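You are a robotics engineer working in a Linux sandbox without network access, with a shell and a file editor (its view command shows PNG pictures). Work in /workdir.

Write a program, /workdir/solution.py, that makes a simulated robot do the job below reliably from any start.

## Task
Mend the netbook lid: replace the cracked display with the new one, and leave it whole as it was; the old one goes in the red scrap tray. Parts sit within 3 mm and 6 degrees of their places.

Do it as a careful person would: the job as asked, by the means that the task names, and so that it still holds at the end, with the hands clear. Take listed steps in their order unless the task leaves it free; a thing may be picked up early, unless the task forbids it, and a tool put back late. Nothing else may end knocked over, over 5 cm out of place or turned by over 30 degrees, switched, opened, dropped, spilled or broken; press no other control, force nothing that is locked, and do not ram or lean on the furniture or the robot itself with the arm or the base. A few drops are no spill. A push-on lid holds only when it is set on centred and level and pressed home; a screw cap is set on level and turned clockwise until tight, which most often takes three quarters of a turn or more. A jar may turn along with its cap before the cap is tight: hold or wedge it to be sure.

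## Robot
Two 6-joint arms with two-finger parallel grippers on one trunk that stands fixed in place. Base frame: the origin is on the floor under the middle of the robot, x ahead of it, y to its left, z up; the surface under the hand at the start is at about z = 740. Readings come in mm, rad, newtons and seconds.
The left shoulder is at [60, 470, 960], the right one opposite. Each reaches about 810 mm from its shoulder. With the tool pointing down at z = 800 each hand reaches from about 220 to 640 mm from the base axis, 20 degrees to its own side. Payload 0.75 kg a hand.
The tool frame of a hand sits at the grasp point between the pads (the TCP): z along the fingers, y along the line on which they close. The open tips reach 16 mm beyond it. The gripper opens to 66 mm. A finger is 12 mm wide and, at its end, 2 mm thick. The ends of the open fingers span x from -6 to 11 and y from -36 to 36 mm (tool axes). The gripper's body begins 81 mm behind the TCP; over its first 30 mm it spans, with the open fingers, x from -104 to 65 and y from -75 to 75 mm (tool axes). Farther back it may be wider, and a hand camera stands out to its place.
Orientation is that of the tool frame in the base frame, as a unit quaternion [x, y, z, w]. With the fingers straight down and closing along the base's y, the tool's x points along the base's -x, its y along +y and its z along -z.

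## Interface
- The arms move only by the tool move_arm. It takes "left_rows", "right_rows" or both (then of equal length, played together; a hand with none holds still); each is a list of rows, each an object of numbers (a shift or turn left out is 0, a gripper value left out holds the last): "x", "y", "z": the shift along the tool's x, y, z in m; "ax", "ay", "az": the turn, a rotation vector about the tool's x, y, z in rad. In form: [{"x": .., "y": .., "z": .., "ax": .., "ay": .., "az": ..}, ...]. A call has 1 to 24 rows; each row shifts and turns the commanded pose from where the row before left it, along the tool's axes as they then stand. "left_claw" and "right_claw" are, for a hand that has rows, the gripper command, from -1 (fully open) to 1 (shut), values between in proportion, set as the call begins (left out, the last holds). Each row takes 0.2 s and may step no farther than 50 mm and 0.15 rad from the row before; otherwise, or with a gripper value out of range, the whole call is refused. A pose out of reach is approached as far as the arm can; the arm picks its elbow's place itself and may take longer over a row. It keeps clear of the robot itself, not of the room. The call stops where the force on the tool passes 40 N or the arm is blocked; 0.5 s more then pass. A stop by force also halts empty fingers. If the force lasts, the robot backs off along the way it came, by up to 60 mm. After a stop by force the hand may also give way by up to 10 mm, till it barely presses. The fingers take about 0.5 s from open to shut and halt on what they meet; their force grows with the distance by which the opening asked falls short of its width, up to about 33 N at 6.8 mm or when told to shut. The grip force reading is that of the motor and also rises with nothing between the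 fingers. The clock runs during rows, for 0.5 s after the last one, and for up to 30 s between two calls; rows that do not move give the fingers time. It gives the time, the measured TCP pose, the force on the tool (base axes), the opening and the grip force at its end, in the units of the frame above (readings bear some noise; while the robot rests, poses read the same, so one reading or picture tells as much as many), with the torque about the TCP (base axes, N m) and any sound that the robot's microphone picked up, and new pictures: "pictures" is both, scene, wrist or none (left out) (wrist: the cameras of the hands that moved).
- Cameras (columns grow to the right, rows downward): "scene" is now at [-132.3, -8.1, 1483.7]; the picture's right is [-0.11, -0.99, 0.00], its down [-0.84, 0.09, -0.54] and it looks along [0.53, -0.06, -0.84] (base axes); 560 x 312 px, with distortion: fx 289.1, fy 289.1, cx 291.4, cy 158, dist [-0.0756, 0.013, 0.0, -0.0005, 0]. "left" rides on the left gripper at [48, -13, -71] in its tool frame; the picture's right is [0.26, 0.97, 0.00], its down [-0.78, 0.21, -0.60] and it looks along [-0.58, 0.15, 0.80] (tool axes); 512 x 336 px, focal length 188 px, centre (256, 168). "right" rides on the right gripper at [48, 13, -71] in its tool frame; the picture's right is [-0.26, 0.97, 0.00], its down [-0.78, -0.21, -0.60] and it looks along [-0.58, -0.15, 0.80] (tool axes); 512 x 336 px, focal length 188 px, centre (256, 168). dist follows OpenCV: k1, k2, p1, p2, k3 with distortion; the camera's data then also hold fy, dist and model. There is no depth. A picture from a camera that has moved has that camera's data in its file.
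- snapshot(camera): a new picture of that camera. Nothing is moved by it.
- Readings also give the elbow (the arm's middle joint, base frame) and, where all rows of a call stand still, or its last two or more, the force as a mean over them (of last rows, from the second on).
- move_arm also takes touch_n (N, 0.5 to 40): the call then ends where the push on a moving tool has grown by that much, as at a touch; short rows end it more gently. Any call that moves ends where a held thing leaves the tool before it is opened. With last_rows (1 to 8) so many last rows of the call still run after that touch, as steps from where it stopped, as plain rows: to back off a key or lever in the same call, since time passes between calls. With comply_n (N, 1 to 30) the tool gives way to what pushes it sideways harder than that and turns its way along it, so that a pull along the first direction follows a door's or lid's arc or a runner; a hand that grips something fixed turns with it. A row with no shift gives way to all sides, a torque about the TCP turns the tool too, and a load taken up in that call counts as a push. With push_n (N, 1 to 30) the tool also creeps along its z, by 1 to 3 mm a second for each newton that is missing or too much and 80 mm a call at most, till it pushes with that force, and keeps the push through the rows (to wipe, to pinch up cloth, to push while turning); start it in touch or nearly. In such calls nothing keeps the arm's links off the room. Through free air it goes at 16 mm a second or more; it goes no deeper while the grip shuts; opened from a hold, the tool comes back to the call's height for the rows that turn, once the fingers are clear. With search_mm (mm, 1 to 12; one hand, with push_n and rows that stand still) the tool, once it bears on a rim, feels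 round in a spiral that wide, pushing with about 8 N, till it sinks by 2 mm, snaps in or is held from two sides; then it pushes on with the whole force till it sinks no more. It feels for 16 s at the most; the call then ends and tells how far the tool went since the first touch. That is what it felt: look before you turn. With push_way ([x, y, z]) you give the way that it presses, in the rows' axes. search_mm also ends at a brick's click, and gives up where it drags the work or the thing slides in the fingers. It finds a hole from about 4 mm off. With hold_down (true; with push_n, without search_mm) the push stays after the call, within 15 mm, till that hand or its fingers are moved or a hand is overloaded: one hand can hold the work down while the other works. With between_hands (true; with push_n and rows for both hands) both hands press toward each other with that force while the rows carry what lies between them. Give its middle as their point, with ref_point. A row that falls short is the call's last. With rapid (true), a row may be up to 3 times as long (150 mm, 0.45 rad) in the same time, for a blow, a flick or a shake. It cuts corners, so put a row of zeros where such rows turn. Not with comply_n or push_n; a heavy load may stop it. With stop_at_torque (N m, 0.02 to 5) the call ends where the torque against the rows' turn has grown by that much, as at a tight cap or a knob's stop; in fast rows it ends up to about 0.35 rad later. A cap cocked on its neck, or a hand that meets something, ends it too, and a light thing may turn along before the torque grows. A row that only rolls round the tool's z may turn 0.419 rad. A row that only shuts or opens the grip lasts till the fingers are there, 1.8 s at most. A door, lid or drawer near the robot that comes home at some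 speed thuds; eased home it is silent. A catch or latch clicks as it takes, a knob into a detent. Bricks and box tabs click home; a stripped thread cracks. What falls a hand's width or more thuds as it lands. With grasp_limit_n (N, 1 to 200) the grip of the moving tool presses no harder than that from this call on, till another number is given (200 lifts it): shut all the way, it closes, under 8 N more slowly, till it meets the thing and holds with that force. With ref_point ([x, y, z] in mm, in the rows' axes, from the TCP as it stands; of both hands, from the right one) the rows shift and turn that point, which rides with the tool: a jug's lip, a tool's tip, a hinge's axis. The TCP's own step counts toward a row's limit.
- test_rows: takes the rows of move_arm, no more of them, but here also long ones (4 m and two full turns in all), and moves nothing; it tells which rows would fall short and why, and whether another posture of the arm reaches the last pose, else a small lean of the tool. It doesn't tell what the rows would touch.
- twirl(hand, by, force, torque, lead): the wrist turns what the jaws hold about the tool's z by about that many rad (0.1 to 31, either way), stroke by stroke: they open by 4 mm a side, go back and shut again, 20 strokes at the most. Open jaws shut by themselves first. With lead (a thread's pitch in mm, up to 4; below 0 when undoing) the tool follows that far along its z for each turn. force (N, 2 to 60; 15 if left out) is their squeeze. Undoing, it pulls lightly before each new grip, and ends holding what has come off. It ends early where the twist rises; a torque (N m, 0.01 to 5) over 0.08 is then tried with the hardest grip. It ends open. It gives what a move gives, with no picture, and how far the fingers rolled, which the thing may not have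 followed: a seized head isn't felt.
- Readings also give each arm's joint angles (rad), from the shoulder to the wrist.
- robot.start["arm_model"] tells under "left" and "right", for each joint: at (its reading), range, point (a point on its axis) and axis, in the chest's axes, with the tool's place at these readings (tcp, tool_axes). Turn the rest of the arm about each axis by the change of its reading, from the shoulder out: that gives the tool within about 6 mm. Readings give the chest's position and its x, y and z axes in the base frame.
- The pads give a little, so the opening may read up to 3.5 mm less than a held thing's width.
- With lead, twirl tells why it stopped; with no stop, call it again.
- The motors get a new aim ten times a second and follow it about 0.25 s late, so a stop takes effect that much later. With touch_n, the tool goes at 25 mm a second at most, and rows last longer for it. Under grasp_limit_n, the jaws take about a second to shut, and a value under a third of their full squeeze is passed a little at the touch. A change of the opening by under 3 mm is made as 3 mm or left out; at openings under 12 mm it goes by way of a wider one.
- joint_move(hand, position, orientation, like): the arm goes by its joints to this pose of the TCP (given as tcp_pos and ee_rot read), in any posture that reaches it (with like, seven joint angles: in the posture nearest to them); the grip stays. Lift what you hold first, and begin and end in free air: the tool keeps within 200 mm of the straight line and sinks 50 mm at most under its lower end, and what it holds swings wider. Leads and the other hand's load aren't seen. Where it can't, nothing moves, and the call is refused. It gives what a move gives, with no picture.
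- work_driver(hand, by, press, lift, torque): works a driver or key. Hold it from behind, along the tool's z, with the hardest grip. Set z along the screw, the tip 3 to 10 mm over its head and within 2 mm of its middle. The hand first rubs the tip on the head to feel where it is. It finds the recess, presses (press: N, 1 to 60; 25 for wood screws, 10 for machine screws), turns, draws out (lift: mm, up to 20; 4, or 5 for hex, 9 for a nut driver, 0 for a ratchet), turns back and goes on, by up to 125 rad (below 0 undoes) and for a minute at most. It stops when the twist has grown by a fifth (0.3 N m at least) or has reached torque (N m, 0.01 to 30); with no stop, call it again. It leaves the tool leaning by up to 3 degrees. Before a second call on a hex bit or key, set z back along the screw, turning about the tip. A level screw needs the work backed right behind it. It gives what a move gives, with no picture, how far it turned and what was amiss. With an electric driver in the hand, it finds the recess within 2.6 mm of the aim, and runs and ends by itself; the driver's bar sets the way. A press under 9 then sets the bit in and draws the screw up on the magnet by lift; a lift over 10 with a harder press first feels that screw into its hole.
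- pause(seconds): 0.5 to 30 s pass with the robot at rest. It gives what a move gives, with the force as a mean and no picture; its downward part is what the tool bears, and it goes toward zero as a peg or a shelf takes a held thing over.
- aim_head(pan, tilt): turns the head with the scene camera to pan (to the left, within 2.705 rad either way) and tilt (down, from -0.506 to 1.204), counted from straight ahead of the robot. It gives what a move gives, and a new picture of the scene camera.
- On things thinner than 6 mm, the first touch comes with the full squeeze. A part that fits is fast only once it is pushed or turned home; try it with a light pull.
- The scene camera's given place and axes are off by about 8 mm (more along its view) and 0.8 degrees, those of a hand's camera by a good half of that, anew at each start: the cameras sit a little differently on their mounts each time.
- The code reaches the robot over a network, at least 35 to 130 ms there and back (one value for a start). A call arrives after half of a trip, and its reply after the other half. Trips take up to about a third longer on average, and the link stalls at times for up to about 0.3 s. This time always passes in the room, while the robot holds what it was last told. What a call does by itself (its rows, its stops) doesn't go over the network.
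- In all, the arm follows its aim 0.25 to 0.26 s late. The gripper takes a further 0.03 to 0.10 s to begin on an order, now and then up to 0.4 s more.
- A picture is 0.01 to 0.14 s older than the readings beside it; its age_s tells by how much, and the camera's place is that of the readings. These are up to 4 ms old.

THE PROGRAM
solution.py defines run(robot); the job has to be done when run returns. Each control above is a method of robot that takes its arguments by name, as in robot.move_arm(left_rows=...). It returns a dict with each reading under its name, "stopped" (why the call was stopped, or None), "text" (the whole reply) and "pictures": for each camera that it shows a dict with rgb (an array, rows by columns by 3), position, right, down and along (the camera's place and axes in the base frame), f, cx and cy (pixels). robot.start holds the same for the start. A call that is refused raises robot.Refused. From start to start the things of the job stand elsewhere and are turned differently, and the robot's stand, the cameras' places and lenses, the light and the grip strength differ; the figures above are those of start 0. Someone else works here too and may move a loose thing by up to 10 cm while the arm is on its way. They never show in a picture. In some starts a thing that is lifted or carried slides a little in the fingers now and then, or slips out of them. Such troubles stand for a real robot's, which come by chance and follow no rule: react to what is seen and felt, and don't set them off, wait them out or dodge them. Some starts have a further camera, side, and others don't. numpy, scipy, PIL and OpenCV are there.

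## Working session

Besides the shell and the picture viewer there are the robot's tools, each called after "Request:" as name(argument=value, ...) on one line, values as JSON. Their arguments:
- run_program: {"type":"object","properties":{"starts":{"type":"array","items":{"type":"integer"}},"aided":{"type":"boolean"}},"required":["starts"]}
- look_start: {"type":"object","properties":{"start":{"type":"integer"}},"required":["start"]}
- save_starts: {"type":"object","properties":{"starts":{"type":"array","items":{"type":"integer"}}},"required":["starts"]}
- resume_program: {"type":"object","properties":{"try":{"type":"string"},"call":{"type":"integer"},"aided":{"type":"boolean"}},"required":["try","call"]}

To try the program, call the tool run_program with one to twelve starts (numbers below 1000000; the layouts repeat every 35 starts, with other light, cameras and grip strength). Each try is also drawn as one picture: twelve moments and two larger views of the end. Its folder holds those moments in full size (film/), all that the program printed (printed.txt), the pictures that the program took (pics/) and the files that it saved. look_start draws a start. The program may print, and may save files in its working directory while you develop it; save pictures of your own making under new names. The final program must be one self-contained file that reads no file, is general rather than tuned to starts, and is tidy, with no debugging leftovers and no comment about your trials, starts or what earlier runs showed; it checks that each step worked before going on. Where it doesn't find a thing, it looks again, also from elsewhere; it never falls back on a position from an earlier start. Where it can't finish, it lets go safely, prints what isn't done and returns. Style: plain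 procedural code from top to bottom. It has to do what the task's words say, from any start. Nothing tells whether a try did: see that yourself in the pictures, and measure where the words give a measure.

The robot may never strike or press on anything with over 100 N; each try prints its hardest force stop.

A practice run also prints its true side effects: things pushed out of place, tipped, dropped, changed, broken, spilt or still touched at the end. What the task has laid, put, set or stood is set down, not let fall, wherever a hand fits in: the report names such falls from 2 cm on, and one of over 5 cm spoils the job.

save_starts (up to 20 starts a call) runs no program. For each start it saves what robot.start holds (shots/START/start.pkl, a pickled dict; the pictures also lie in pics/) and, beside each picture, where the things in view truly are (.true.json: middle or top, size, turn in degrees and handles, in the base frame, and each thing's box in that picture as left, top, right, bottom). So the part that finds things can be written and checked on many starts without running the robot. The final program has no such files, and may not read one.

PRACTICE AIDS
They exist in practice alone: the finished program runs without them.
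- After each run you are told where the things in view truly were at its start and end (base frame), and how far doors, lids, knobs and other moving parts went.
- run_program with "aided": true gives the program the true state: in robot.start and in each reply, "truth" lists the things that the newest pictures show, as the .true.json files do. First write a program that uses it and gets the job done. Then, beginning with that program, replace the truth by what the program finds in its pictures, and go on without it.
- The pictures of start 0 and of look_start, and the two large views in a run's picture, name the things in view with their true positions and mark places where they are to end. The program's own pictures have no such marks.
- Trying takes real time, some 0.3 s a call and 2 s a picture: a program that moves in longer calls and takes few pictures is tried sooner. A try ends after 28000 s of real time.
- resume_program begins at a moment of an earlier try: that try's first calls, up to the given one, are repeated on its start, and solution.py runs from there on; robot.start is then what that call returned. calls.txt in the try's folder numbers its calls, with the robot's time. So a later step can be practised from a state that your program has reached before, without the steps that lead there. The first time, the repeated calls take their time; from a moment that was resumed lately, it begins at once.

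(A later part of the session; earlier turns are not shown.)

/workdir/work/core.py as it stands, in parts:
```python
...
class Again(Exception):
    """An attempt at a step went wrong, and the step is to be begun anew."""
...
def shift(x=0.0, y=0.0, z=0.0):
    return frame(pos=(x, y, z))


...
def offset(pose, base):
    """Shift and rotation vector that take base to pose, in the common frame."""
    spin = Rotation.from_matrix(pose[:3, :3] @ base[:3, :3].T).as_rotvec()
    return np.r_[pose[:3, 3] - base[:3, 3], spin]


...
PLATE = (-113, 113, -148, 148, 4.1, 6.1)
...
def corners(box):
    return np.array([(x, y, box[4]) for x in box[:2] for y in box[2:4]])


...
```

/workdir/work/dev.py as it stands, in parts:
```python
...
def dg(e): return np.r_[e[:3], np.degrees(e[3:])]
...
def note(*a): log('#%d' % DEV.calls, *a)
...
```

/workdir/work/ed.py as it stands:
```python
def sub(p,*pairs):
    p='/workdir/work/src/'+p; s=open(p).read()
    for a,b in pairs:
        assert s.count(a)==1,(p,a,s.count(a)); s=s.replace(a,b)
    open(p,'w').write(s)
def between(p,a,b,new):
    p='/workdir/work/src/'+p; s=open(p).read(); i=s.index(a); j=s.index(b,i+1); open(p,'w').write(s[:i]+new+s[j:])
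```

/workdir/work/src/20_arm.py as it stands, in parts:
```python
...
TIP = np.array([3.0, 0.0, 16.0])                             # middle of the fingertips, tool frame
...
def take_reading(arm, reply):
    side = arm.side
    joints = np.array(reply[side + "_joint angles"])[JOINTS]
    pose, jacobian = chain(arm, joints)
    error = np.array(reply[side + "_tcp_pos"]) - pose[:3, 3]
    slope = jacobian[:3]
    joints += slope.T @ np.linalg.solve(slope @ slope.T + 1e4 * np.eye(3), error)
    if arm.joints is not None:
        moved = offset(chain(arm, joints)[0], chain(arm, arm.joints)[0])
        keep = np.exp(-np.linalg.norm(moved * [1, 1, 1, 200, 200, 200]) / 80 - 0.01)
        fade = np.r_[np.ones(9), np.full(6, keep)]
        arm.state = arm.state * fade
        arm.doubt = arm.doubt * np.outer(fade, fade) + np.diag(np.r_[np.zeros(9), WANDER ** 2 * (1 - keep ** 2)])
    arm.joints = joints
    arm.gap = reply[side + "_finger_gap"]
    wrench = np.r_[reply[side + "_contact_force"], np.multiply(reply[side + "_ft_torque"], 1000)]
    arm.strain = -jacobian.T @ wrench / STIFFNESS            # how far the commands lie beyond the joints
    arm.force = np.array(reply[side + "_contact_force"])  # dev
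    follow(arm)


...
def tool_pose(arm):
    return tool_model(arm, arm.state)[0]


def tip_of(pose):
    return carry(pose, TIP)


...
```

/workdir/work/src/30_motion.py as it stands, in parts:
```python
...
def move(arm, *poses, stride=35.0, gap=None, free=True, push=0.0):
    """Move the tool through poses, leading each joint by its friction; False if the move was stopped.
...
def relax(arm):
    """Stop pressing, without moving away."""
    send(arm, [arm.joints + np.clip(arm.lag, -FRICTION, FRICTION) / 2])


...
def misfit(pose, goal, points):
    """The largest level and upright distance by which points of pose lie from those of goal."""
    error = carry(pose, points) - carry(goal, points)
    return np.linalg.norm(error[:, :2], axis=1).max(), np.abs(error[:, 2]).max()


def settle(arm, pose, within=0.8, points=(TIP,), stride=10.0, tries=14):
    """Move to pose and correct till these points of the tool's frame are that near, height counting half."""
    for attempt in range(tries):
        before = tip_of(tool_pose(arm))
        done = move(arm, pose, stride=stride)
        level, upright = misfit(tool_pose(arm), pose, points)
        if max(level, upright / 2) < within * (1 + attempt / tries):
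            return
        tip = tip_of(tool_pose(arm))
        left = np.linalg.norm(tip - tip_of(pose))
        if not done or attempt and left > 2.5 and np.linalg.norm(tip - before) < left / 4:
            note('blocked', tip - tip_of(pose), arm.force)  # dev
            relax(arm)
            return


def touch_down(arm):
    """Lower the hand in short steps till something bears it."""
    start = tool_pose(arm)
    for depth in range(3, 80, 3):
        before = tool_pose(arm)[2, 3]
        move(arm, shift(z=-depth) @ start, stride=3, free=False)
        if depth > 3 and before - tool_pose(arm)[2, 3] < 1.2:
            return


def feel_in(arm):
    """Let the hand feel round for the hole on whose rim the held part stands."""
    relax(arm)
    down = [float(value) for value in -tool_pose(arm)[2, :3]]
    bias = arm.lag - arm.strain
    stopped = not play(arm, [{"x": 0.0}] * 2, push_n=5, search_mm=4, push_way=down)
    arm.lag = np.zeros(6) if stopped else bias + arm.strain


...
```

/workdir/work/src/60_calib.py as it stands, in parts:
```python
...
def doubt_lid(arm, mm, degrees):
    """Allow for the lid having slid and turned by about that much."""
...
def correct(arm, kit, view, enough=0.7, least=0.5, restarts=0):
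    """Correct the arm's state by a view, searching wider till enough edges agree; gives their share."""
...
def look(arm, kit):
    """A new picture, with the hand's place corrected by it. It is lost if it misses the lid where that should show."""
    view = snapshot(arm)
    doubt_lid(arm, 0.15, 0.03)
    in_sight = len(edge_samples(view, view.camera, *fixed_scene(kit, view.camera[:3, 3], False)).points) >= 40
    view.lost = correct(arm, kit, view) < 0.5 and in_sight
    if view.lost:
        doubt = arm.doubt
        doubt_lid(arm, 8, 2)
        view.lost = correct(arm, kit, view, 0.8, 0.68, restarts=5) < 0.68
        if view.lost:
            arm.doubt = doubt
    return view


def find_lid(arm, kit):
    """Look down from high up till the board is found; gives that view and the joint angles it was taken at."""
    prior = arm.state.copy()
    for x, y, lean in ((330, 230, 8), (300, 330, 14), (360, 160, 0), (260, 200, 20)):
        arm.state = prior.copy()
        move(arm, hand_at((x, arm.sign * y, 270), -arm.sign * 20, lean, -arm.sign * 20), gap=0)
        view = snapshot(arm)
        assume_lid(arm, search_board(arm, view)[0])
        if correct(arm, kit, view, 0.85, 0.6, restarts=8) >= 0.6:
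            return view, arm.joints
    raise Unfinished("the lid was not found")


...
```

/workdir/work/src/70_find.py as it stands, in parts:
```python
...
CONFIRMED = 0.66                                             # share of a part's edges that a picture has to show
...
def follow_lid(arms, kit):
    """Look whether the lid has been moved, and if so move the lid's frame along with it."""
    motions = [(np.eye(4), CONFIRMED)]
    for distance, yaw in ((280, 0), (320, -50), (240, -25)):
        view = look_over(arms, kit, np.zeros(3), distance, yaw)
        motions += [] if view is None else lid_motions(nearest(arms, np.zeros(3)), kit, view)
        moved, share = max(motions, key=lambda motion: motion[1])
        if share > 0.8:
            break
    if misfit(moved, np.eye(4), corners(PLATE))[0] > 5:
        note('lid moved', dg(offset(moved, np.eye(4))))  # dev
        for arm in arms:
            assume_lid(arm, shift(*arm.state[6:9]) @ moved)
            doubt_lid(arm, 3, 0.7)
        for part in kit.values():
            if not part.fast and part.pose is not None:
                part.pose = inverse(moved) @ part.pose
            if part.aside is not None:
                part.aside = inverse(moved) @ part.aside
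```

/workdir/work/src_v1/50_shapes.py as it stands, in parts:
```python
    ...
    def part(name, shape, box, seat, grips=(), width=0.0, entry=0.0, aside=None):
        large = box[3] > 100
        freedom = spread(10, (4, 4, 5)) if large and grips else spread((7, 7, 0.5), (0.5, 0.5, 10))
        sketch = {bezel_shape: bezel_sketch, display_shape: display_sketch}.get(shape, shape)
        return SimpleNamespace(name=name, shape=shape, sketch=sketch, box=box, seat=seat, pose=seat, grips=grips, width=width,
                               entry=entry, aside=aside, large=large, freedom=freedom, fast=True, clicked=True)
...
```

```bash
cd /workdir/work; cat src/80_handle.py; cat dev.py t12.py t14.py
```

```text
# ---------------------------------------------------------------- taking, carrying and fitting

def carry_height(part):
    """Height of a carried part's underside: clear of the lid, and low enough for a slip to do no harm."""
    return 42.0 if part.large else 30.0


def aloft(part, hand, pose, yaw):
    """A part's carrying pose over pose. The free end of a large one may droop unseen, so it is held a little high."""
    pitch = -3 * np.sign(tip_of(hand)[1]) if part.large else 0
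    return shift(*pose[:2, 3], carry_height(part) - part.box[4]) @ turn("z", yaw) @ turn("x", pitch)


def carrying(part, hand, start, goal, spin):
    """A part's poses on its way: up, round by spin degrees, and across in short legs."""
    yaws = yaw_of(goal) - np.linspace(spin, 0, int(abs(spin) / 45 + 0.9) + 1)
    way = goal[:3, 3] - start[:3, 3]
    legs = int(np.linalg.norm(way) / 110 + 0.9)
    return ([aloft(part, hand, start, yaw) for yaw in yaws]
            + [aloft(part, hand, shift(*way * (i + 1) / legs) @ start, yaw_of(goal)) for i in range(legs)])


def plan_grip(arms, part, start, goal, flips=(0,)):
    """The arm, the hand's pose on a part and the turn in degrees that suit best to take it to goal, or None.

    A hand flipped by 180 degrees has its camera on the part's far side.
    """
    options = []
    for arm in arms:
        distance = np.linalg.norm(goal[:2, 3] + arm.state[6:8] - arm.pivots[1][:2])
        for point, cost in part.grips:
            for flip in flips:
                for lean in range(-24 if part.large else 0, 31 if flip or part.large else 43, 6):
                    tip = np.add(point, (0, 0, 4.85 * abs(np.sin(np.radians(lean)))))
                    options.append((cost + abs(lean) + flip / 20 + distance / 50, arm, hand_at(tip, flip, lean)))
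    short = (yaw_of(goal) - yaw_of(start) + 180) % 360 - 180
    for cost, arm, hand in sorted(options, key=lambda option: option[0]):
        joints = joints_for(arm, start @ hand, 20)
        if joints is not None and joints_for(arm, goal @ hand, 20) is not None:
            for spin in (short, short - np.copysign(360, short)):
                poses = [pose @ hand for pose in [start, *carrying(part, hand, start, goal, spin), goal]]
                if way_through(arm, poses, 50, joints, 14) is not None:
                    return SimpleNamespace(arm=arm, hand=hand, spin=spin, goal=goal, cost=cost)
    return None


def plan_stop(arms, part, goal):
    """Where no one grip takes a part to goal: the plan to set it down on the way, to be gripped anew."""
    here, yaw = part.pose[:3, 3], yaw_of(part.pose)
    height = 21 - part.box[4] if part.large else here[2] + 3
    stops = [(shift(*here[:2], height) @ turn("z", yaw + degrees), abs(degrees) / 30)
             for degrees in (30, -30, 60, -60, 90, -90, 135, -135, 180)]
    if part.large:
        stops += [(shift(*(here + (goal[:3, 3] - here) * share)[:2], height) @ turn("z", yaw_of(goal)), 10)
                  for share in (0.1, 0.2, 0.3, 0.45, 0.55, 0.7, 0.8, 0.9)]
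    else:
        stops += [(part.aside.copy(), -10)]
    plans = []
    for stop, cost in stops:
        onward = plan_grip(arms, part, stop, goal)
        plan = onward and plan_grip(arms, part, part.pose, stop, (0, 180))
        if plan:
            plans.append((plan.cost + onward.cost + cost, plan))
    if not plans:
        raise Unfinished("no hand can take the %s to its place" % part.name)
    return min(plans, key=lambda pair: pair[0])[1]


def opening(part):
    return part.width + (10 if part.width < 10 else 13)


def holding(arm):
    return abs(arm.gap - arm.part.width + 0.5) < 2.5


def check_resting(arm, kit, part, deviation):
    """Measure a part again from where the hand is."""
    view = look(arm, kit)
    fit = fit_resting(kit, part, view, part.pose, deviation)
    note('rest', part.name, '%.2f' % fit.share, fit.count, dg(offset(fit.pose, part.pose)), truth_of(part))  # dev
    if fit.share < (0.58 if part.large else 0.5):
        part.fast = part.fast and view.lost
        raise Again("the %s is not where it was" % part.name)
    if not part.fast:
        part.pose = fit.pose


def take(arm, kit, part, hand):
    """Close in on a part, looking at it on the way, and grip it."""
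    travel(arm, shift(z=55) @ part.pose @ hand, gap=opening(part))
    check_resting(arm, kit, part, part.freedom / 2)
    settle(arm, shift(z=16) @ part.pose @ hand, 1.5)
    check_resting(arm, kit, part, part.freedom / (5 if part.large else 3.5))
    pose = part.pose @ hand
    settle(arm, shift(z=12) @ pose, 1.0)
    arm.work = part
    if part.shape is display_shape:
        for depth in (1, 2.5, 4):
            move(arm, shift(z=-depth) @ pose, stride=4, free=False)
            if tool_pose(arm)[2, 3] < pose[2, 3] + 0.6:
                break
    else:
        settle(arm, pose, 1.0, stride=5, tries=5)
    note('at grip', dg(offset(tool_pose(arm), pose)))  # dev
    set_gap(arm, 0)
    tips = hand @ shift(*TIP)
    error = offset(inverse(part.pose) @ tool_pose(arm) @ shift(*TIP), tips)
    error[[1, 3, 5]] = 0                                     # the shut fingers centre and square the part
    arm.part, arm.pinch, part.fast = part, arm.gap, False
    arm.grip = shift(*TIP) @ inverse(nudged(tips, error))
    if not holding(arm):
        raise Again("the fingers missed the %s" % part.name)


def measure_held(arm, kit, helper=None):
    """Measure how the held part sits in the hand; a helper's camera watches its far end. Gives the views."""
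    part = arm.part
    if not holding(arm):
        raise Again("the %s slipped from the fingers" % part.name)
    views = [look(eye, kit) for eye in (arm, helper) if eye is not None]
    pads = tool_pose(arm) @ shift(3, 0, 12)
    if part.large:
        steady, slid = spread((0.7, 0.5, 0.7), (3, 1.5 if helper else 0.7, 0.7)), spread((5, 0.7, 3), (6, 6, 1.5))
    else:
        steady, slid = spread((0.8, 0.1, 0.6), (0.2, 2, 0.2)), spread((4, 0.1, 3), (0.2, 10, 0.2))
    fit = refit(kit, part, views, part.pose, steady, pads)
    if fit.merit < 0.8:
        other = refit(kit, part, views, part.pose, slid, pads)
        note('  wide %.2f steady %.2f' % (other.merit, fit.merit))  # dev
        fit = other if other.merit > fit.merit + 0.1 else fit
    note('held', part.name, '%.2f' % fit.share, fit.count, 'gap', arm.gap, 'change', dg(offset(fit.pose, part.pose)), 'pose', dg(offset(fit.pose, part.seat)), truth_of(part))  # dev
    if fit.share < 0.5:
        raise Again("the %s is not seen in the hand" % part.name)
    part.pose, arm.grip = fit.pose, inverse(tool_pose(arm)) @ fit.pose
    return views


def check_grip(arm):
    """A display that hangs down and pries the fingers apart is about to fall."""
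    droop = np.degrees(np.arcsin(abs(arm.grip[1, 2])))
    if arm.part.shape is display_shape and (droop > 6 or arm.gap > arm.pinch + 0.5):
        raise Again("the %s has slid in the fingers" % arm.part.name)


def move_part(arm, *poses, **options):
    move(arm, *[pose @ inverse(arm.grip) for pose in poses], **options)
    if not holding(arm):
        raise Again("the %s slipped from the fingers" % arm.part.name)


def settle_part(arm, pose, within):
    settle(arm, pose @ inverse(arm.grip), within, carry(arm.grip, corners(arm.part.box)), stride=6)


def carry_over(arm, kit, goal, spin):
    """Lift the held part and carry it till it hangs over goal."""
    part = arm.part
    start = yaw_of(part.pose)
    rise = carry_height(part) - carry(part.pose, corners(part.box))[:, 2].min()
    move_part(arm, shift(z=max(rise, 12)) @ part.pose, stride=4, free=False)
    measure_held(arm, kit)
    check_grip(arm)
    spin -= (yaw_of(part.pose) - start + 180) % 360 - 180
    for pose in carrying(part, inverse(arm.grip), part.pose, goal, spin)[1:]:
        here = aloft(part, inverse(arm.grip), part.pose, yaw_of(part.pose))
        if (carry(here, corners(part.box)) - carry(part.pose, corners(part.box)))[:, 2].max() > 6:
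            move_part(arm, here, stride=6)
        move_part(arm, pose, stride=14)
        measure_held(arm, kit)
        check_grip(arm)


def let_go(arm):
    """Open the fingers and draw them back upward."""
    part = arm.part
    relax(arm)
    arm.part = None
    set_gap(arm, max(opening(part) - 2, arm.gap + 6) if part.large else part.width + 20)
    move(arm, shift(z=30) @ tool_pose(arm), stride=6, free=False)


def set_down(arm, goal):
    """Set the held part down at goal, or on whatever lies there."""
    settle_part(arm, shift(z=22 if arm.part.large else 8) @ goal, 2.0)
    move_part(arm, shift(z=4) @ goal, stride=4, free=False)
    touch_down(arm)
    note('down', dg(offset(arm.part.pose, goal)), arm.force)  # dev
    let_go(arm)


def fetch(arms, kit, part, goal):
    """Take a part with the hand that suits best, and carry it over goal; gives that arm."""
    for _ in range(3):
        if not part.fast:
            find(arms, kit, part)
        plan = plan_grip(arms, part, part.pose, goal) or plan_stop(arms, part, goal)
        note('plan', part.name, plan.arm.side, tip_of(plan.hand), plan.hand[:3, 2], 'flip' * int(plan.hand[0, 0] > 0), 'spin %.0f' % plan.spin, '' if plan.goal is goal else 'STOP %s' % plan.goal[:2, 3].round())  # dev
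        bring(arms, plan.arm)
        take(plan.arm, kit, part, plan.hand)
        carry_over(plan.arm, kit, plan.goal, plan.spin)
        if plan.goal is goal:
            return plan.arm
        set_down(plan.arm, plan.goal)
    raise Again("the %s is hard to reach" % part.name)


def seated(part):
    """Whether a part lies in its guides. One that clicks home stands a little proud till then."""
    error = carry(part.pose, corners(part.box)) - carry(part.seat, corners(part.box))
    level, proud = np.linalg.norm(error[:, :2], axis=1).max(), error[:, 2].max()
    note('misfit', round(level, 1), round(proud, 1))  # dev
    return level < (2.3 if part.large else 3.5) and proud < (2.7 if part.shape is display_shape else 4.5)


def hover(arm, kit, helper=None):
    """Hold the part right over its guides."""
    part = arm.part
    settle_part(arm, shift(z=part.entry + (14 if part.large else 4)) @ part.seat, 1.5)
    if any(view.lost for view in measure_held(arm, kit, helper)):
        raise Again("the lid is not where it was")
    check_grip(arm)
    settle_part(arm, shift(z=part.entry + (3.5 if part.large else 2)) @ part.seat, 0.9 if part.large else 0.7)
    note('hover', dg(offset(part.pose, part.seat)))  # dev


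def lay_in(arm, kit, helper):
    """Lower a large part into its guides, while the other hand's camera watches its far end."""
    part = arm.part
    watching = reaching(helper, np.array([-30, -arm.sign * 165, 95]), -helper.sign * 80)
    if watching is None:
        helper = None
    else:
        helper.parked = False
        travel(helper, watching, gap=FULL_GAP)
    for _ in range(4):
        hover(arm, kit, helper)
        for _ in range(2):
            move_part(arm, part.seat, stride=2.5, free=False, push=3)
            note('lowered', dg(offset(part.pose, part.seat)), arm.force, part.clicked)  # dev
            measure_held(arm, kit, helper)
            if part.clicked or seated(part):
                return
            if misfit(part.pose, part.seat, corners(part.box))[0] > 1.2:
                break
        move_part(arm, shift(z=part.entry + 8) @ part.pose, stride=4, free=False)
    raise Again("the %s does not go into its guides" % part.name)


def over_seat(part):
    return part.pose[2, 3] - part.seat[2, 3]


def push_on(arm, kit):
    """Lower a small part onto its socket or post, feeling for it where it meets the rim, and push till it clicks."""
    part = arm.part
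    for _ in range(3):
        hover(arm, kit)
        for height in sorted({max(part.entry - 8, 0), 0}, reverse=True):
            if over_seat(part) > height:
                move_part(arm, shift(z=height) @ part.seat, stride=2.5, free=False, push=2)
                note('lowered', height, dg(offset(part.pose, part.seat)), arm.force, part.clicked)  # dev
            if over_seat(part) > height + 2.3 and not part.clicked:
                feel_in(arm)
                note('felt', dg(offset(part.pose, part.seat)), arm.force, part.clicked)  # dev
            if over_seat(part) > height + 3:
                break
        for push in (12, 17, 22, 28):
            if over_seat(part) < 3 and not part.clicked:
                move_part(arm, shift(z=-over_seat(part)) @ part.pose, stride=2, free=False, push=push)
                note('pressed', push, dg(offset(part.pose, part.seat)), arm.force, part.clicked)  # dev
        if part.clicked or over_seat(part) < 3:
            return
        move_part(arm, shift(z=part.entry + 6 - over_seat(part)) @ part.pose, stride=4, free=False)
    raise Again("the %s does not go on" % part.name)


def press_resting(arms, kit, part):
    """Push a part home with shut fingertips: the bezel on both side bars at once, a small part in its middle."""
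    if part.large:
        spots = [(arm, (-3, arm.sign * 122.4, BEZEL[5] + 1), -arm.sign * 80) for arm in arms]
    else:
        spots = [(nearest(arms, part.seat[:3, 3]), part.seat[:3, 3] + (0, 0, 1), 0)]
        bring(arms, spots[0][0])
    poses = []
    for arm, point, yaw in spots:
        pose = reaching(arm, np.array(point), yaw, 15)
        if pose is None:
            raise Unfinished("the %s hand cannot press the %s" % (arm.side, part.name))
        pose = shift(z=tip_of(pose)[2] - carry(pose, TIP_CORNERS)[:, 2].min()) @ pose
        arm.work, arm.parked = part, False
        travel(arm, shift(z=30) @ pose, gap=FULL_GAP / 2)
        look(arm, kit)
        set_gap(arm, 0)
        settle(arm, shift(z=7) @ pose, 1.5)
        poses.append((arm, pose))
    for push in (6, 12, 18, 24) if part.large else (10, 16, 22, 28):
        for arm, pose in poses:
            if not part.clicked:
                move(arm, pose, stride=3, free=False, push=push)
                note('pushed', arm.side, push, tip_of(tool_pose(arm)), arm.force, part.clicked)  # dev
    for arm, pose in poses:
        relax(arm)
        move(arm, shift(z=30) @ pose, stride=8, free=False)
        set_gap(arm, FULL_GAP)


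def check_seat(arms, kit, part):
    """Look with the hands that are near whether a part lies at its seat."""
    views = [look(arm, kit) for arm in arms if not arm.parked]
    fit = refit(kit, part, views, part.seat, spread(2, 1))
    part.pose = fit.pose
    note('final', part.name, '%.2f' % fit.share, dg(offset(part.pose, part.seat)), part.clicked, truth_of(part))  # dev
    if fit.share < 0.5 or not seated(part):
        raise Again("the %s does not lie at its seat" % part.name)


# ---------------------------------------------------------------- the steps of the job

def take_off(arms, kit, part):
    """Take a part off the lid and set it down aside."""
    arm = fetch(arms, kit, part, part.aside)
    set_down(arm, part.aside)
    check_resting(arm, kit, part, part.freedom / 3)


def in_tray(kit, part):
    inside = carry(inverse(kit["tray"].pose) @ part.pose, corners(part.box))
    note('in tray', inside.round(1).tolist())  # dev
    return (np.abs(inside[:, :2]) < (TRAY[1], TRAY[3])).all() and inside[:, 2].max() < TRAY[4] + 9


def scrap(arms, kit, part):
    """Lay the old display in the scrap tray."""
    tray = kit["tray"]
    if not part.fast:
        find(arms, kit, part)
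    find(arms, kit, tray)
    if in_tray(kit, part):
        return
    arm = fetch(arms, kit, part, tray.pose @ IN_TRAY)
    check_resting(arm, kit, tray, tray.freedom / 3)
    set_down(arm, tray.pose @ IN_TRAY)
    check_resting(arm, kit, part, part.freedom / 3)
    if not in_tray(kit, part):
        raise Again("the old display does not lie in the tray")


def put_in(arms, kit, part):
    """Fetch a part and fit it in its seat. All but the display have to click."""
    part.clicked = False
    arm = fetch(arms, kit, part, part.seat)
    if part.large:
        lay_in(arm, kit, next(other for other in arms if other is not arm))
    else:
        push_on(arm, kit)
    let_go(arm)
    check_seat(arms, kit, part)
    if part.shape is not display_shape and not part.clicked:
        press_resting(arms, kit, part)
        if not part.clicked:
            raise Again("the %s has not clicked home" % part.name)
    part.pose, part.fast = part.seat, True


def recover(arms):
    """Empty the hands without a fall and lift them clear. A large part is set down where it hangs."""
    for arm in arms:
        part = arm.part
        if part is not None:
            if holding(arm) and not part.large and not part.clicked:
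                hand = inverse(arm.grip)
                way = [aloft(part, hand, pose, yaw_of(part.pose)) @ hand for pose in (part.pose, part.aside)]
                if way_through(arm, [tool_pose(arm), *way], 50, arm.joints, 5) is not None:
                    move(arm, *way, stride=6, free=False)
            if arm.gap > 2.5:
                touch_down(arm)
            let_go(arm)
        if not arm.parked:
            relax(arm)
            move(arm, raised(tool_pose(arm), CLEAR_HEIGHT), stride=8, free=False)


def carry_out(arms, kit, step, part):
    """Do a step, and begin it anew where something goes wrong."""
    for _ in range(8):
        try:
            return step(arms, kit, part)
        except (Again, arms[0].robot.Refused) as trouble:
            print("Trying again:", trouble)
            note('AGAIN', trouble)  # dev
        recover(arms)
        follow_lid(arms, kit)
    raise Unfinished("too many tries went wrong")


STEPS = (
    (take_off, "left cover"), (take_off, "right cover"), (take_off, "bezel"), (take_off, "plug"),
    (scrap, "old display"),
    (put_in, "new display"), (put_in, "plug"), (put_in, "bezel"), (put_in, "left cover"), (put_in, "right cover"))


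def run(robot):
    robot = Spy(robot)  # dev
    arms = [new_arm(robot, side) for side in ("left", "right")]
    kit = new_kit()
    to_do = list(STEPS)
    DEV.kit = kit  # dev
    if RESUME: arms, kit = restore(robot, '/workdir/runs/%s/cp_%d.pkl' % RESUME); to_do = to_do[RESUME[1]:]  # dev
    troubles = Unfinished, Again, robot.Refused
    try:
        take_bearings(arms, kit)
        while to_do:
            checkpoint(str(10 - len(to_do)), arms, kit)  # dev
            step, name = to_do[0]
            carry_out(arms, kit, step, kit[name])
            to_do.pop(0)
        print("The new display is in, and the lid is whole again.")
    except troubles as trouble:
        print("Stopped:", trouble)
        print("Not done:", ", ".join("%s the %s" % (step.__name__.replace("_", " "), name) for step, name in to_do))
    try:
        recover(arms)
        for arm in arms:
            park(arm)
    except troubles as trouble:
        print("The hands may not be clear:", trouble)
    flush()  # dev
# ---- development hooks
import pickle, copy, os, time, types, io
np.set_printoptions(suppress=True, linewidth=170, precision=2)
DEV = SimpleNamespace(calls=0, kit=None, verbose=False, log=[], truth=None, robot=None, t=0)
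NOTES = open('notes.txt', 'w')
def log(*a): print(*a, file=NOTES); NOTES.flush()
def truth_of(part):
    T = DEV.truth or []
    key = {'old display': 'cracked', 'new display': 'new', 'plug': 'plug'}.get(part.name, part.name.split()[-1])
    o = DEV.origin
    return ' '.join('T(%d %d %d yaw %d tilt %s)' % (*(np.array(t['centre']) - o), (t['yaw'] + 270) % 360 - 180, t.get('tilt')) for t in T if 'yaw' in t and 'centre' in t and key in t['name'] and (key != 'cover' or np.linalg.norm(np.array(t['centre']) - o - part.pose[:3, 3]) < 90))
class Spy:
    def __init__(s, r): s._r = r; s.start = r.start; s.Refused = r.Refused; DEV.robot = s; DEV.origin = np.zeros(3)
    def __getattr__(s, name):
        f = getattr(s._r, name)
        def g(**kw):
            out = f(**kw); DEV.calls += 1; DEV.last = out
            if name != 'snapshot':
                DEV.t = out['t']
                DEV.log.append((DEV.calls, name, kw, {k: v for k, v in out.items() if k not in ('pictures', 'text')}))
                if out['stopped'] or out.get('heard'): log('   #%d' % DEV.calls, (out['stopped'] or '')[:150], 'HEARD ' + out['heard'] if out.get('heard') else '')
            return out
        return g
class Out(pickle.Pickler):
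    def persistent_id(s, o): return 'robot' if isinstance(o, Spy) else o.__name__ if isinstance(o, types.FunctionType) and o.__name__.endswith(('_shape', '_sketch')) else None
class In(pickle.Unpickler):
    def persistent_load(s, n): return DEV.robot if n == 'robot' else globals()[n]
def dump(o, name):
    with open(name, 'wb') as f: Out(f).dump(o)
def snapshot(arm):
    r = arm.robot.snapshot(camera=arm.side); pic = r['pictures'][arm.side]; DEV.truth = r.get('truth')
    for t in DEV.truth or []:
        if t['name'] == 'blue kit board': DEV.origin = np.array([t['centre'][0] + 35, t['centre'][1], 745])
    dump(dict(pic=pic, rgb=pic['rgb'], arm=arm, kit=DEV.kit, truth=r.get('truth'), call=DEV.calls), 'v%04d%s.pkl' % (DEV.calls, arm.side[0]))
    return make_view(arm, pic)
def tr(name): return [(t.get('centre'), t['yaw'], t.get('tilt')) for t in DEV.truth or [] if 'yaw' in t and name in t['name']]
def show(arm, tag=''):
    p = tool_pose(arm) @ shift(*TIP)
    log('#%d' % DEV.calls, tag, arm.side[0], 'tip', p[:3, 3], 'z', p[:3, 2], 'F', arm.force, 'gap', arm.gap, 'lag', np.degrees(arm.lag))
def dg(e): return np.r_[e[:3], np.degrees(e[3:])]
def checkpoint(name, arms, kit):
    dump(dict(arms=arms, kit=kit, calls=DEV.calls), 'cp_%s.pkl' % name.replace(' ', '_')); log('== checkpoint', name, 'call', DEV.calls, 't', DEV.t)
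def restore(robot, path):
    d = In(open(path, 'rb')).load(); DEV.calls = d['calls']; DEV.kit = d['kit']
    return d['arms'], d['kit']
def flush(): pickle.dump(DEV.log, open('log.pkl', 'wb'))
def note(*a): log('#%d' % DEV.calls, *a)
_correct = correct
def correct(arm, kit, view, *a, **k):
    p0 = tool_pose(arm); s = _correct(arm, kit, view, *a, **k); e = offset(tool_pose(arm), p0)
    if DEV.verbose or 0.3 < s < 0.5 and kit['tray'].fast or np.linalg.norm(e[:3]) > 2: log('   #%d correct' % DEV.calls, arm.side[0], round(s, 2), dg(e))
    return s
_take_bearings = take_bearings
def take_bearings(arms, kit):
    if not RESUME: _take_bearings(arms, kit)
RESUME = None
RESUME = None
_carry_out = carry_out
COUNT = [0]
def carry_out(arms, kit, step, part):
    seed = int(abs(arms[0].robot.start['left_tcp_pos'][0]) * 10); k = COUNT[0]; COUNT[0] += 1
    if (k + seed) % 3 == 0:
        g = np.random.default_rng(seed + k); a = g.uniform(0, 6.28); r = g.uniform(15, 95)
        moved = shift(r * np.cos(a) * 0.6, r * np.sin(a)) @ turn('z', g.uniform(-15, 15))
        print('FAKE before step', k, moved[:2, 3].round(), round(yaw_of(moved)))
        for arm in arms: assume_lid(arm, shift(*arm.state[6:9]) @ moved)
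        for p in kit.values():
            if not p.fast and p.pose is not None: p.pose = inverse(moved) @ p.pose
            if p.aside is not None: p.aside = inverse(moved) @ p.aside
    _carry_out(arms, kit, step, part)
```

```bash
cd /workdir/work; cat cl.py nv.py st.py; python3 cl.py 031_start82 416 428; grep -h " down " ../runs/02[678]_start*/notes.txt | awk '{print}' | head -90
```

```text
# cl.py run from to : calls
import pickle,sys,numpy as np
np.set_printoptions(suppress=True,linewidth=170,precision=2)
for n,name,kw,o in pickle.load(open('../runs/%s/log.pkl'%sys.argv[1],'rb')):
    if int(sys.argv[2])<=n<=int(sys.argv[3]):
        s='left' if 'left_rows' in kw else 'right'; R=np.array([[r.get(k,0) for k in ('x','y','z','ax','ay','az')] for r in kw[s+'_rows']])
        print(n,s[0],len(R),'sum',(R.sum(0)[:3]*1000).round(),'t',o['t'],'pos',np.round(o[s+'_tcp_pos']),'q',np.array(o[s+'_joint angles'])[[0,1,3,4,5,6]],'F',np.round(o[s+'_contact_force']),(o['stopped'] or '')[:70],[k[:60]+':'+str(v)[:80] for k,v in o.items() if not k.startswith(('left','right','chest','t','stopped','head'))] or '')
# nv.py run from to [skip-regex] : compact notes
import sys,re
run,a,b=sys.argv[1],int(sys.argv[2]),int(sys.argv[3]); skip=sys.argv[4] if len(sys.argv)>4 else None
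n=0
for l in open('/workdir/runs/%s/notes.txt'%run):
    m=re.search(r'#(\d+)|call (\d+)',l)
    if m: n=int(m.group(1) or m.group(2))
    if a<=n<=b and not re.search(r'correct . 0(\.\d+)? \[0\. 0\. 0|green|in tray',l) and not (skip and re.search(skip,l)):
        l=re.sub(r'-?\d+\.\d*',lambda m:('%.1f'%float(m.group()) if abs(float(m.group()))>=1 or 'share' in l or not re.match(r'0\.\d\d$',m.group()) else m.group()[1:]),l)
        print(re.sub(r' +',' ',l).replace('-0.0','0').replace('.0 ',' ').replace('[ ','[').replace('; the commanded pose is now the measured one','').strip()[:190])
# st.py run-prefix : per step counts
import sys,glob,re
for d in sorted(sum([glob.glob('/workdir/runs/%s_*'%p) for p in sys.argv[1:]],[]),key=lambda s:(s[:18],int(s.split('start')[1]))):
    try: T=open(d+'/notes.txt').read()
    except: continue
    out=[]
    for part in T.split('== checkpoint ')[1:]:
        out.append('%s:h%d%s%s%s'%(part.split()[0],part.count(' hover '),' A%d'%part.count('AGAIN') if 'AGAIN' in part else '',' S%d'%part.count('left the tool') if 'left the tool' in part else '',' F' if re.search('force on|blocked',part) else ''))
    print(d[14:],' '.join(o for o in out if not o.endswith(':h0')),'|',open(d+'/printed.txt').read().strip().split('\n')[-2][:40] if len(open(d+'/printed.txt').read().strip().split('\n'))>1 else '')
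416 r 21 sum [65. 85.  4.] t 667.8 pos [332. -83. 797.] q [ 0.97  0.64  1.53 -0.04  0.98  0.76] F [-1. -3.  1.]  
417 r 4 sum [ 2. -4.  6.] t 669.2 pos [332. -83. 794.] q [ 0.97  0.64  1.54 -0.04  0.97  0.76] F [0. 0. 2.]  
418 r 4 sum [-5.  2. -0.] t 670.6 pos [332. -83. 791.] q [ 0.97  0.65  1.54 -0.04  0.96  0.76] F [-2. -3.  2.]  
419 r 4 sum [1. 1. 3.] t 672.0 pos [332. -83. 789.] q [ 0.97  0.65  1.54 -0.04  0.96  0.76] F [-3. -3.  2.]  
420 r 4 sum [2. 2. 3.] t 673.4 pos [332. -83. 785.] q [ 0.97  0.66  1.54 -0.04  0.95  0.76] F [-2. -4.  2.]  
421 r 4 sum [ 1. -0.  4.] t 674.7 pos [333. -83. 783.] q [ 0.97  0.67  1.54 -0.05  0.94  0.76] F [-2. -2.  1.]  
422 r 4 sum [ 2. -2.  5.] t 676.1 pos [334. -83. 780.] q [ 0.97  0.67  1.54 -0.05  0.93  0.76] F [0. 1. 2.]  
423 r 4 sum [-2.  3.  1.] t 677.5 pos [333. -84. 776.] q [ 0.97  0.68  1.54 -0.05  0.93  0.76] F [-3. -4.  0.]  
424 r 4 sum [-1. -2.  3.] t 678.9 pos [333. -83. 775.] q [ 0.97  0.68  1.54 -0.05  0.93  0.76] F [-2. -2.  1.]  
425 r 2 sum [-2. -1. -4.] t 679.9 pos [333. -83. 775.] q [ 0.97  0.68  1.54 -0.05  0.93  0.76] F [-2. -1. -0.]  
426 r 4 sum [0. 0. 0.] t 681.5 pos [333. -83. 775.] q [ 0.97  0.68  1.54 -0.05  0.93  0.76] F [-2. -2.  0.]  
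427 r 7 sum [ -5.   2. -40.] t 683.5 pos [333. -83. 806.] q [ 0.97  0.62  1.53 -0.05  1.    0.76] F [-0.  0. -2.]  
428 r 2 sum [ 2. -2.  4.] t 684.5 pos [334. -82. 806.] q [ 0.97  0.62  1.53 -0.05  0.99  0.76] F [ 2.  3. -3.]  
#60 down [ 0.99  1.29  0.42  0.29 -0.37  0.25] [-1.6 -4.5  5.3]
#82 down [-1.67 -1.53 -0.21 -0.75  0.6   0.33] [-5.3 -4.9 12. ]
#115 down [ 2.99  0.25  1.79 -0.13 -0.37 -0.04] [-6.3 -1.6 11.8]
#139 down [ 0.52  0.1   0.05  0.13 -0.37  0.09] [-0.4 -3.4 10.1]
#176 down [ 1.63 -3.2   1.8  -0.16 -0.29 -0.2 ] [-1.4  2.6  6.4]
#61 down [ 0.54 -1.78 -0.25 -0.31 -0.25 -0.28] [-3.   6.3  8.1]
#84 down [-1.45 -1.32  0.47 -0.38  0.14  0.  ] [-2.2 -2.6 11.1]
#117 down [ 1.17 -0.86 -0.68  0.04 -0.19 -0.47] [-3.5 -1.5  7.5]
#143 down [ 2.19  2.08  0.18  0.21 -0.72 -0.02] [-0.5 -0.8  4.5]
#179 down [ 2.7   0.15 -0.27  0.27 -0.54  0.33] [-7.   3.  18.2]
#63 down [ 0.47 -1.01  3.67  0.32 -0.34  0.01] [-2.6 -5.6  1.4]
#91 down [-0.35  0.12 -0.42 -0.2   0.32  0.31] [-6.3 -6.6 14.4]
#124 down [ 0.36 -0.35 -0.48 -0.1   0.01  0.05] [-5.9 -2.  11. ]
#151 down [ 0.78  0.24  0.01  0.02 -0.08  0.11] [-4.  -3.7  8.7]
#182 down [ 1.96  1.11  4.84  0.65 -0.99  0.03] [-2.2 -1.2 -0.7]
#216 down [ 1.15  0.46 -0.23  0.27  0.13  0.39] [-2.   1.6  8.9]
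#59 down [ 1.01 -1.16  0.1  -0.08 -0.53  0.41] [-4.1  5.1  9.1]
#83 down [ 0.56  1.31  0.92  0.28 -0.22  0.15] [-1.1 -2.5  5.9]
#118 down [-0.63 -0.5  -0.52 -0.1   0.06 -0.1 ] [-2.8 -2.6  5. ]
#142 down [ 0.86  0.53 -0.07  0.07 -0.34  0.1 ] [-3.6  5.6  8.5]
#177 down [ 1.14 -1.64 -0.44 -0.24 -0.04  0.02] [-3.  -0.7 11.7]
#57 down [-0.39  2.02 -0.89  0.35  0.38 -0.02] [-2.9  2.3  6.7]
#82 down [ 0.8  -2.14  0.61 -0.75 -0.26  0.21] [-2.9  6.6  4.9]
#119 down [ 1.65  0.14 -3.54 -0.   -0.04  0.22] [-7.1 -5.2  4.5]
#142 down [-0.39  1.06  0.25  0.28  0.17 -0.17] [-3.1  4.1  8.9]
#179 down [ 0.12 -2.04  0.26 -0.16 -0.04 -0.45] [-3.8 -1.1 13.6]
#63 down [-0.35  1.08  0.09  0.26  0.16 -0.02] [-3.8  2.4 12.4]
#98 down [-0.5  -1.31  0.54 -0.2  -0.14 -0.31] [-0.8  0.9  8.8]
#134 down [ 1.83  0.83  0.54 -0.04 -0.17 -0.08] [-6.7 -4.3  4. ]
#157 down [ 1.73  0.76  0.14  0.22 -0.06  0.04] [1.1 1.5 9.8]
#189 down [-1.25  0.28 -0.26  0.21  0.02  0.23] [-2.   0.9 10.3]
#61 down [-0.69 -0.31 -0.45  0.03  0.23  0.03] [-3.7 -4.   9.2]
#86 down [ 2.48  2.46 -0.41  0.3  -0.43  0.07] [-3.5 -0.9 10. ]
#114 down [-0.3  -0.89 -6.2  -0.02  0.03 -0.22] [-6.  -3.6  5.6]
#152 down [ 0.47 -0.88  0.43  0.2  -0.15 -0.36] [-7.6 -1.8  8.3]
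#175 down [ 0.59  1.69 -0.27  0.32 -0.17  0.1 ] [-1.3 -1.6 10. ]
#208 down [-0.23  0.04  4.49  0.23 -0.06 -0.02] [-3.  -1.5  1.9]
#234 down [ 2.4  -1.92 10.55 -0.4  -0.97 -0.26] [-3.1  1.  11.6]
#340 down [ 2.46 -1.33  0.4  -0.45 -0.61 -0.29] [-6.8  4.3  4.3]
#61 down [ 0.52 -0.93 -1.78 -0.03 -0.46 -0.35] [-0.6  1.3  8.3]
#89 down [ 0.07 -1.98 -0.05 -0.24  0.29 -0.16] [-2.6 -3.2  6.6]
#122 down [-0.01  1.18  0.41 -0.16  0.03  0.13] [-3.  -1.4  6.7]
#150 down [-0.48 -1.91 -1.62 -0.15  0.04 -0.22] [-1.1  0.6  5.8]
#185 down [-1.03 -0.4  -0.24 -0.01  0.21 -0.07] [-5.1  0.8 12.1]
#61 down [ 0.95 -1.26  0.96 -0.38 -0.3  -0.03] [-1.8  2.7  5.9]
#85 down [ 0.59  0.95 -2.1  -0.07 -0.27 -0.06] [-4.5 -6.2  5.2]
#121 down [ 0.02  0.98 -2.99  0.29 -0.11  0.  ] [-0.9 -0.5  3.5]
#147 down [ 3.63 -1.13  1.35 -0.52 -0.58 -0.04] [-2.9  0.8  7.6]
#180 down [-0.94 -0.6  -0.31 -0.09  0.15 -0.19] [-3.3  1.   8.3]
#61 down [ 0.87  0.51 -2.81 -0.18  0.11  0.32] [-1.8  2.2 10.2]
#83 down [ 1.17  1.68 -1.59  0.6  -0.36  0.05] [-3.4 -6.5  4.8]
#121 down [ 0.71 -0.    0.65  0.05 -0.24 -0.03] [-1.8 -0.2  2.5]
#145 down [-0.55 -1.06  0.39 -0.3   0.21  0.17] [-2.4 -4.4  8.4]
#179 down [ 0.37  0.52  0.19 -0.13  0.2   0.19] [-5.8  2.5 15.7]
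#60 down [ 0.49 -1.38 -0.68 -0.11 -0.61 -0.3 ] [-3.7  6.3  8.9]
#83 down [-0.02 -0.14  0.27 -0.16  0.12 -0.02] [-3.8 -6.1  7.8]
#123 down [ 2.5   3.49 -5.42  0.52 -0.86 -0.19] [-1.7 -1.2  6.8]
#148 down [ 2.92 -2.17  0.17 -0.75 -0.57  0.19] [-2.3  5.1  6.2]
#185 down [-0.62  0.66  0.54 -0.1   0.29  0.11] [-0.9  1.   7.5]
#270 down [ 0.16 -1.22 -2.81 -0.46 -0.3  -0.06] [-4.5  6.6  3.4]
#333 down [ 2.9  -2.47 -6.69 -0.82 -0.59  0.26] [-0.9  1.   5.8]
#62 down [ 0.48  0.71 -0.55  0.24 -0.1  -0.05] [-5.4  7.   8. ]
#85 down [ 0.38 -0.05  0.17 -0.06 -0.27  0.05] [-1.9 -2.5  6.1]
#119 down [ 3.55  0.6   1.15  0.04 -0.47  0.26] [-4.3 -1.8  8.2]
#142 down [ 1.99  2.39  0.48  0.77 -0.67 -0.03] [-3.3 -5.1  5.5]
#176 down [ 2.6  -0.31  1.48 -0.34 -0.47  0.24] [-5.7  2.1 22. ]
#63 down [ 1.52 -2.97  0.13 -0.93 -0.56 -0.27] [-2.4  1.3  4. ]
#88 down [-0.36  1.25 -0.03  0.24 -0.09  0.02] [-4.8 -5.6  8.4]
#126 down [ 0.66  0.34 -0.28 -0.23 -0.09  0.14] [-3.8 -0.5  3.6]
#155 down [ 0.3   0.81 -0.29  0.32  0.22  0.41] [-2.8  4.4  7.2]
#186 down [-0.66 -1.06 -0.07 -0.05  0.29 -0.18] [-6.1  1.1 14.3]
#58 down [-0.05 -0.34  0.26  0.2   0.09  0.06] [-4.9  7.   6.8]
#80 down [ 1.06  1.43  0.2   0.42 -0.34  0.17] [-0.2  0.7 10.7]
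#121 down [ 1.22  1.08  1.39  0.24 -0.2   0.15] [-1.7 -1.7 10.8]
#148 down [-0.64  1.73  0.52  0.3  -0.16  0.14] [-3.2 -1.2  7.4]
#181 down [ 1.61 -0.43 -1.46 -0.03 -0.49 -0.13] [-6.4 -0.1 14.9]
#59 down [ 1.08 -0.22 -1.35 -0.15 -0.25  0.09] [ 0.1 -0.2 10.1]
#85 down [ 0.64 -1.18 -0.14 -0.47 -0.12  0.2 ] [-2.2 -2.3 10. ]
#148 down [ 0.2   0.37 -0.86  0.12 -0.15 -0.01] [-3.6 -2.6  6.2]
#172 down [ 1.41  1.42  0.11  0.46 -0.35  0.04] [-0.2 -1.7  6.7]
#211 down [ 2.42 -1.34  0.09  0.06 -0.58  0.59] [-6.6  2.4 18.4]
#59 down [ 0.33 -0.26 -0.14 -0.09 -0.13 -0.11] [-5.4  7.9  8.8]
#86 down [ 1.52  0.15  0.45 -0.01 -0.48  0.09] [-1.  -2.3 10.8]
#124 down [ 2.92  1.79 -0.72  0.59 -0.36 -0.01] [-1.3  0.9  6.1]
#151 down [ 2.16 -1.    0.61  0.11 -0.07 -0.53] [-1.3 -2.1 10.9]
#185 down [-2.58 -1.08 -0.23  0.17  0.19 -0.03] [-2.9 -0.1 12.9]
#61 down [ 1.57 -1.78  0.24 -0.4  -0.51  0.  ] [-3.2  3.6  6.8]
#90 down [ 0.46  1.62  1.26  0.4  -0.36 -0.24] [ 0.7 -0.8  7.1]
#127 down [ 1.21 -0.01  0.58  0.02 -0.25 -0.28] [-0.9  0.9  3.7]
#154 down [ 0.81  0.76  0.59  0.19 -0.1  -0.18] [-3.3  5.8  6.6]
```

```bash
cd /workdir/work; cp -r src src_v3; cat > /tmp/e.py <<'EOF'
import sys; sys.path.insert(0,'/workdir/work')
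from ed import *
sub('20_arm.py',
('''    wrench = np.r_[reply[side + "_contact_force"], np.multiply(reply[side + "_ft_torque"], 1000)]
''','''    arm.force = np.array(reply[side + "_contact_force"])
    wrench = np.r_[arm.force, np.multiply(reply[side + "_ft_torque"], 1000)]
'''),
('''    arm.force = np.array(reply[side + "_contact_force"])  # dev
''',''))
between('30_motion.py','def settle(','def feel_in','''def settle(arm, pose, within=0.8, points=(TIP,), stride=10.0, tries=14):
    """Move to pose and correct till these points of the tool's frame are that near, height counting half.

    False if something is in the way.
    """
    for attempt in range(tries):
        before = tip_of(tool_pose(arm))
        done = move(arm, pose, stride=stride)
        level, upright = misfit(tool_pose(arm), pose, points)
        if max(level, upright / 2) < within * (1 + attempt / tries):
            break
        tip = tip_of(tool_pose(arm))
        left = np.linalg.norm(tip - tip_of(pose))
        if not done or attempt and left > 2.5 and np.linalg.norm(tip - before) < left / 4:
            note('blocked', tip - tip_of(pose), arm.force)  # dev
            relax(arm)
            return done and left < 5
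    return True


def touch_down(arm):
    """Lower the hand in short steps till something bears it: it stalls under a load, or twice running."""
    start, unloaded, stalls = tool_pose(arm), max(arm.force[2], 0), 0
    for depth in range(3, 80, 3):
        before = tool_pose(arm)[2, 3]
        move(arm, shift(z=-depth) @ start, stride=3, free=False)
        stalls = stalls + 1 if depth > 3 and before - tool_pose(arm)[2, 3] < 1.2 else 0
        if stalls == 2 or stalls and arm.force[2] > unloaded + 5:
            return


''')
between('60_calib.py','    view.lost = correct(arm, kit, view) < 0.5','def find_lid','''    view.lost = correct(arm, kit, view) < 0.5 and in_sight
    if view.lost: note('LOST', arm.side)  # dev
    return view


''')
between('70_find.py','    if misfit(moved, np.eye(4), corners(PLATE))[0] > 5:','''        for arm in arms:
            assume''','''    if share > CONFIRMED:
        note('lid moved', dg(offset(moved, np.eye(4))))  # dev
''')
sub('70_find.py',('doubt_lid(arm, 3, 0.7)','doubt_lid(arm, 2, 0.5)'))
between('80_handle.py','    if fit.share < (0.58 if part.large else 0.5):','    if not part.fast:\n        part.pose = fit.pose','''    seen = fit.share >= (0.58 if part.large else 0.5)
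    if part.fast and view.lost and not (seen and misfit(fit.pose, part.pose, corners(part.box))[0] < 2):
        raise Again("the lid is not where it was")
    if not seen:
        part.fast = False
        raise Again("the %s is not where it was" % part.name)
''')
sub('80_handle.py',('''    settle(arm, shift(z=12) @ pose, 1.0)
''','''    if not settle(arm, shift(z=12) @ pose, 1.0):
        raise Again("the way to the %s is blocked" % part.name)
'''))
EOF
python3 /tmp/e.py; grep -h "blocked" ../runs/02[678]_start*/notes.txt ../runs/03*/notes.txt | head -40; ./mk.sh t14.py
```

```text
#132 blocked [-1.13  0.73 -2.99] [ 7.5 -7.2 -2.6]
   #208 stopped in row 9 (right hand): the arm was blocked; the commanded pose is now the measured one 
#552 blocked [ 1.23 -1.38  1.94] [-8.6  7.  22.6]
#562 blocked [-3.09  1.45 -1.14] [-2.6  1.5 -2.6]
#566 blocked [-3.02 -0.94 -0.44] [-8.2  5.9  3. ]
#577 blocked [-5.38  0.9  -4.35] [ 3.2 -5.2 -6.5]
#582 blocked [-3.48  1.38 -0.95] [-6.7  4.1  4.6]
#118 blocked [ 1.38 -1.55 11.19] [0.8 0.8 1.6]
#188 blocked [ 1.76 -1.66  2.9 ] [ 1.4 -1.1  1.8]
#280 blocked [0.84 0.21 2.55] [ 0.5  1.5 -2.9]
#451 blocked [0.86 0.2  6.18] [-4.5 -6.5 13.6]
#454 blocked [ 1.56  1.65 18.34] [0.7 1.6 5. ]
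#476 blocked [ 0.76 -0.57  5.83] [-3.5 -5.8 18.1]
#479 blocked [ 0.54 -0.77 17.93] [-2.8 -1.8  3.8]
```

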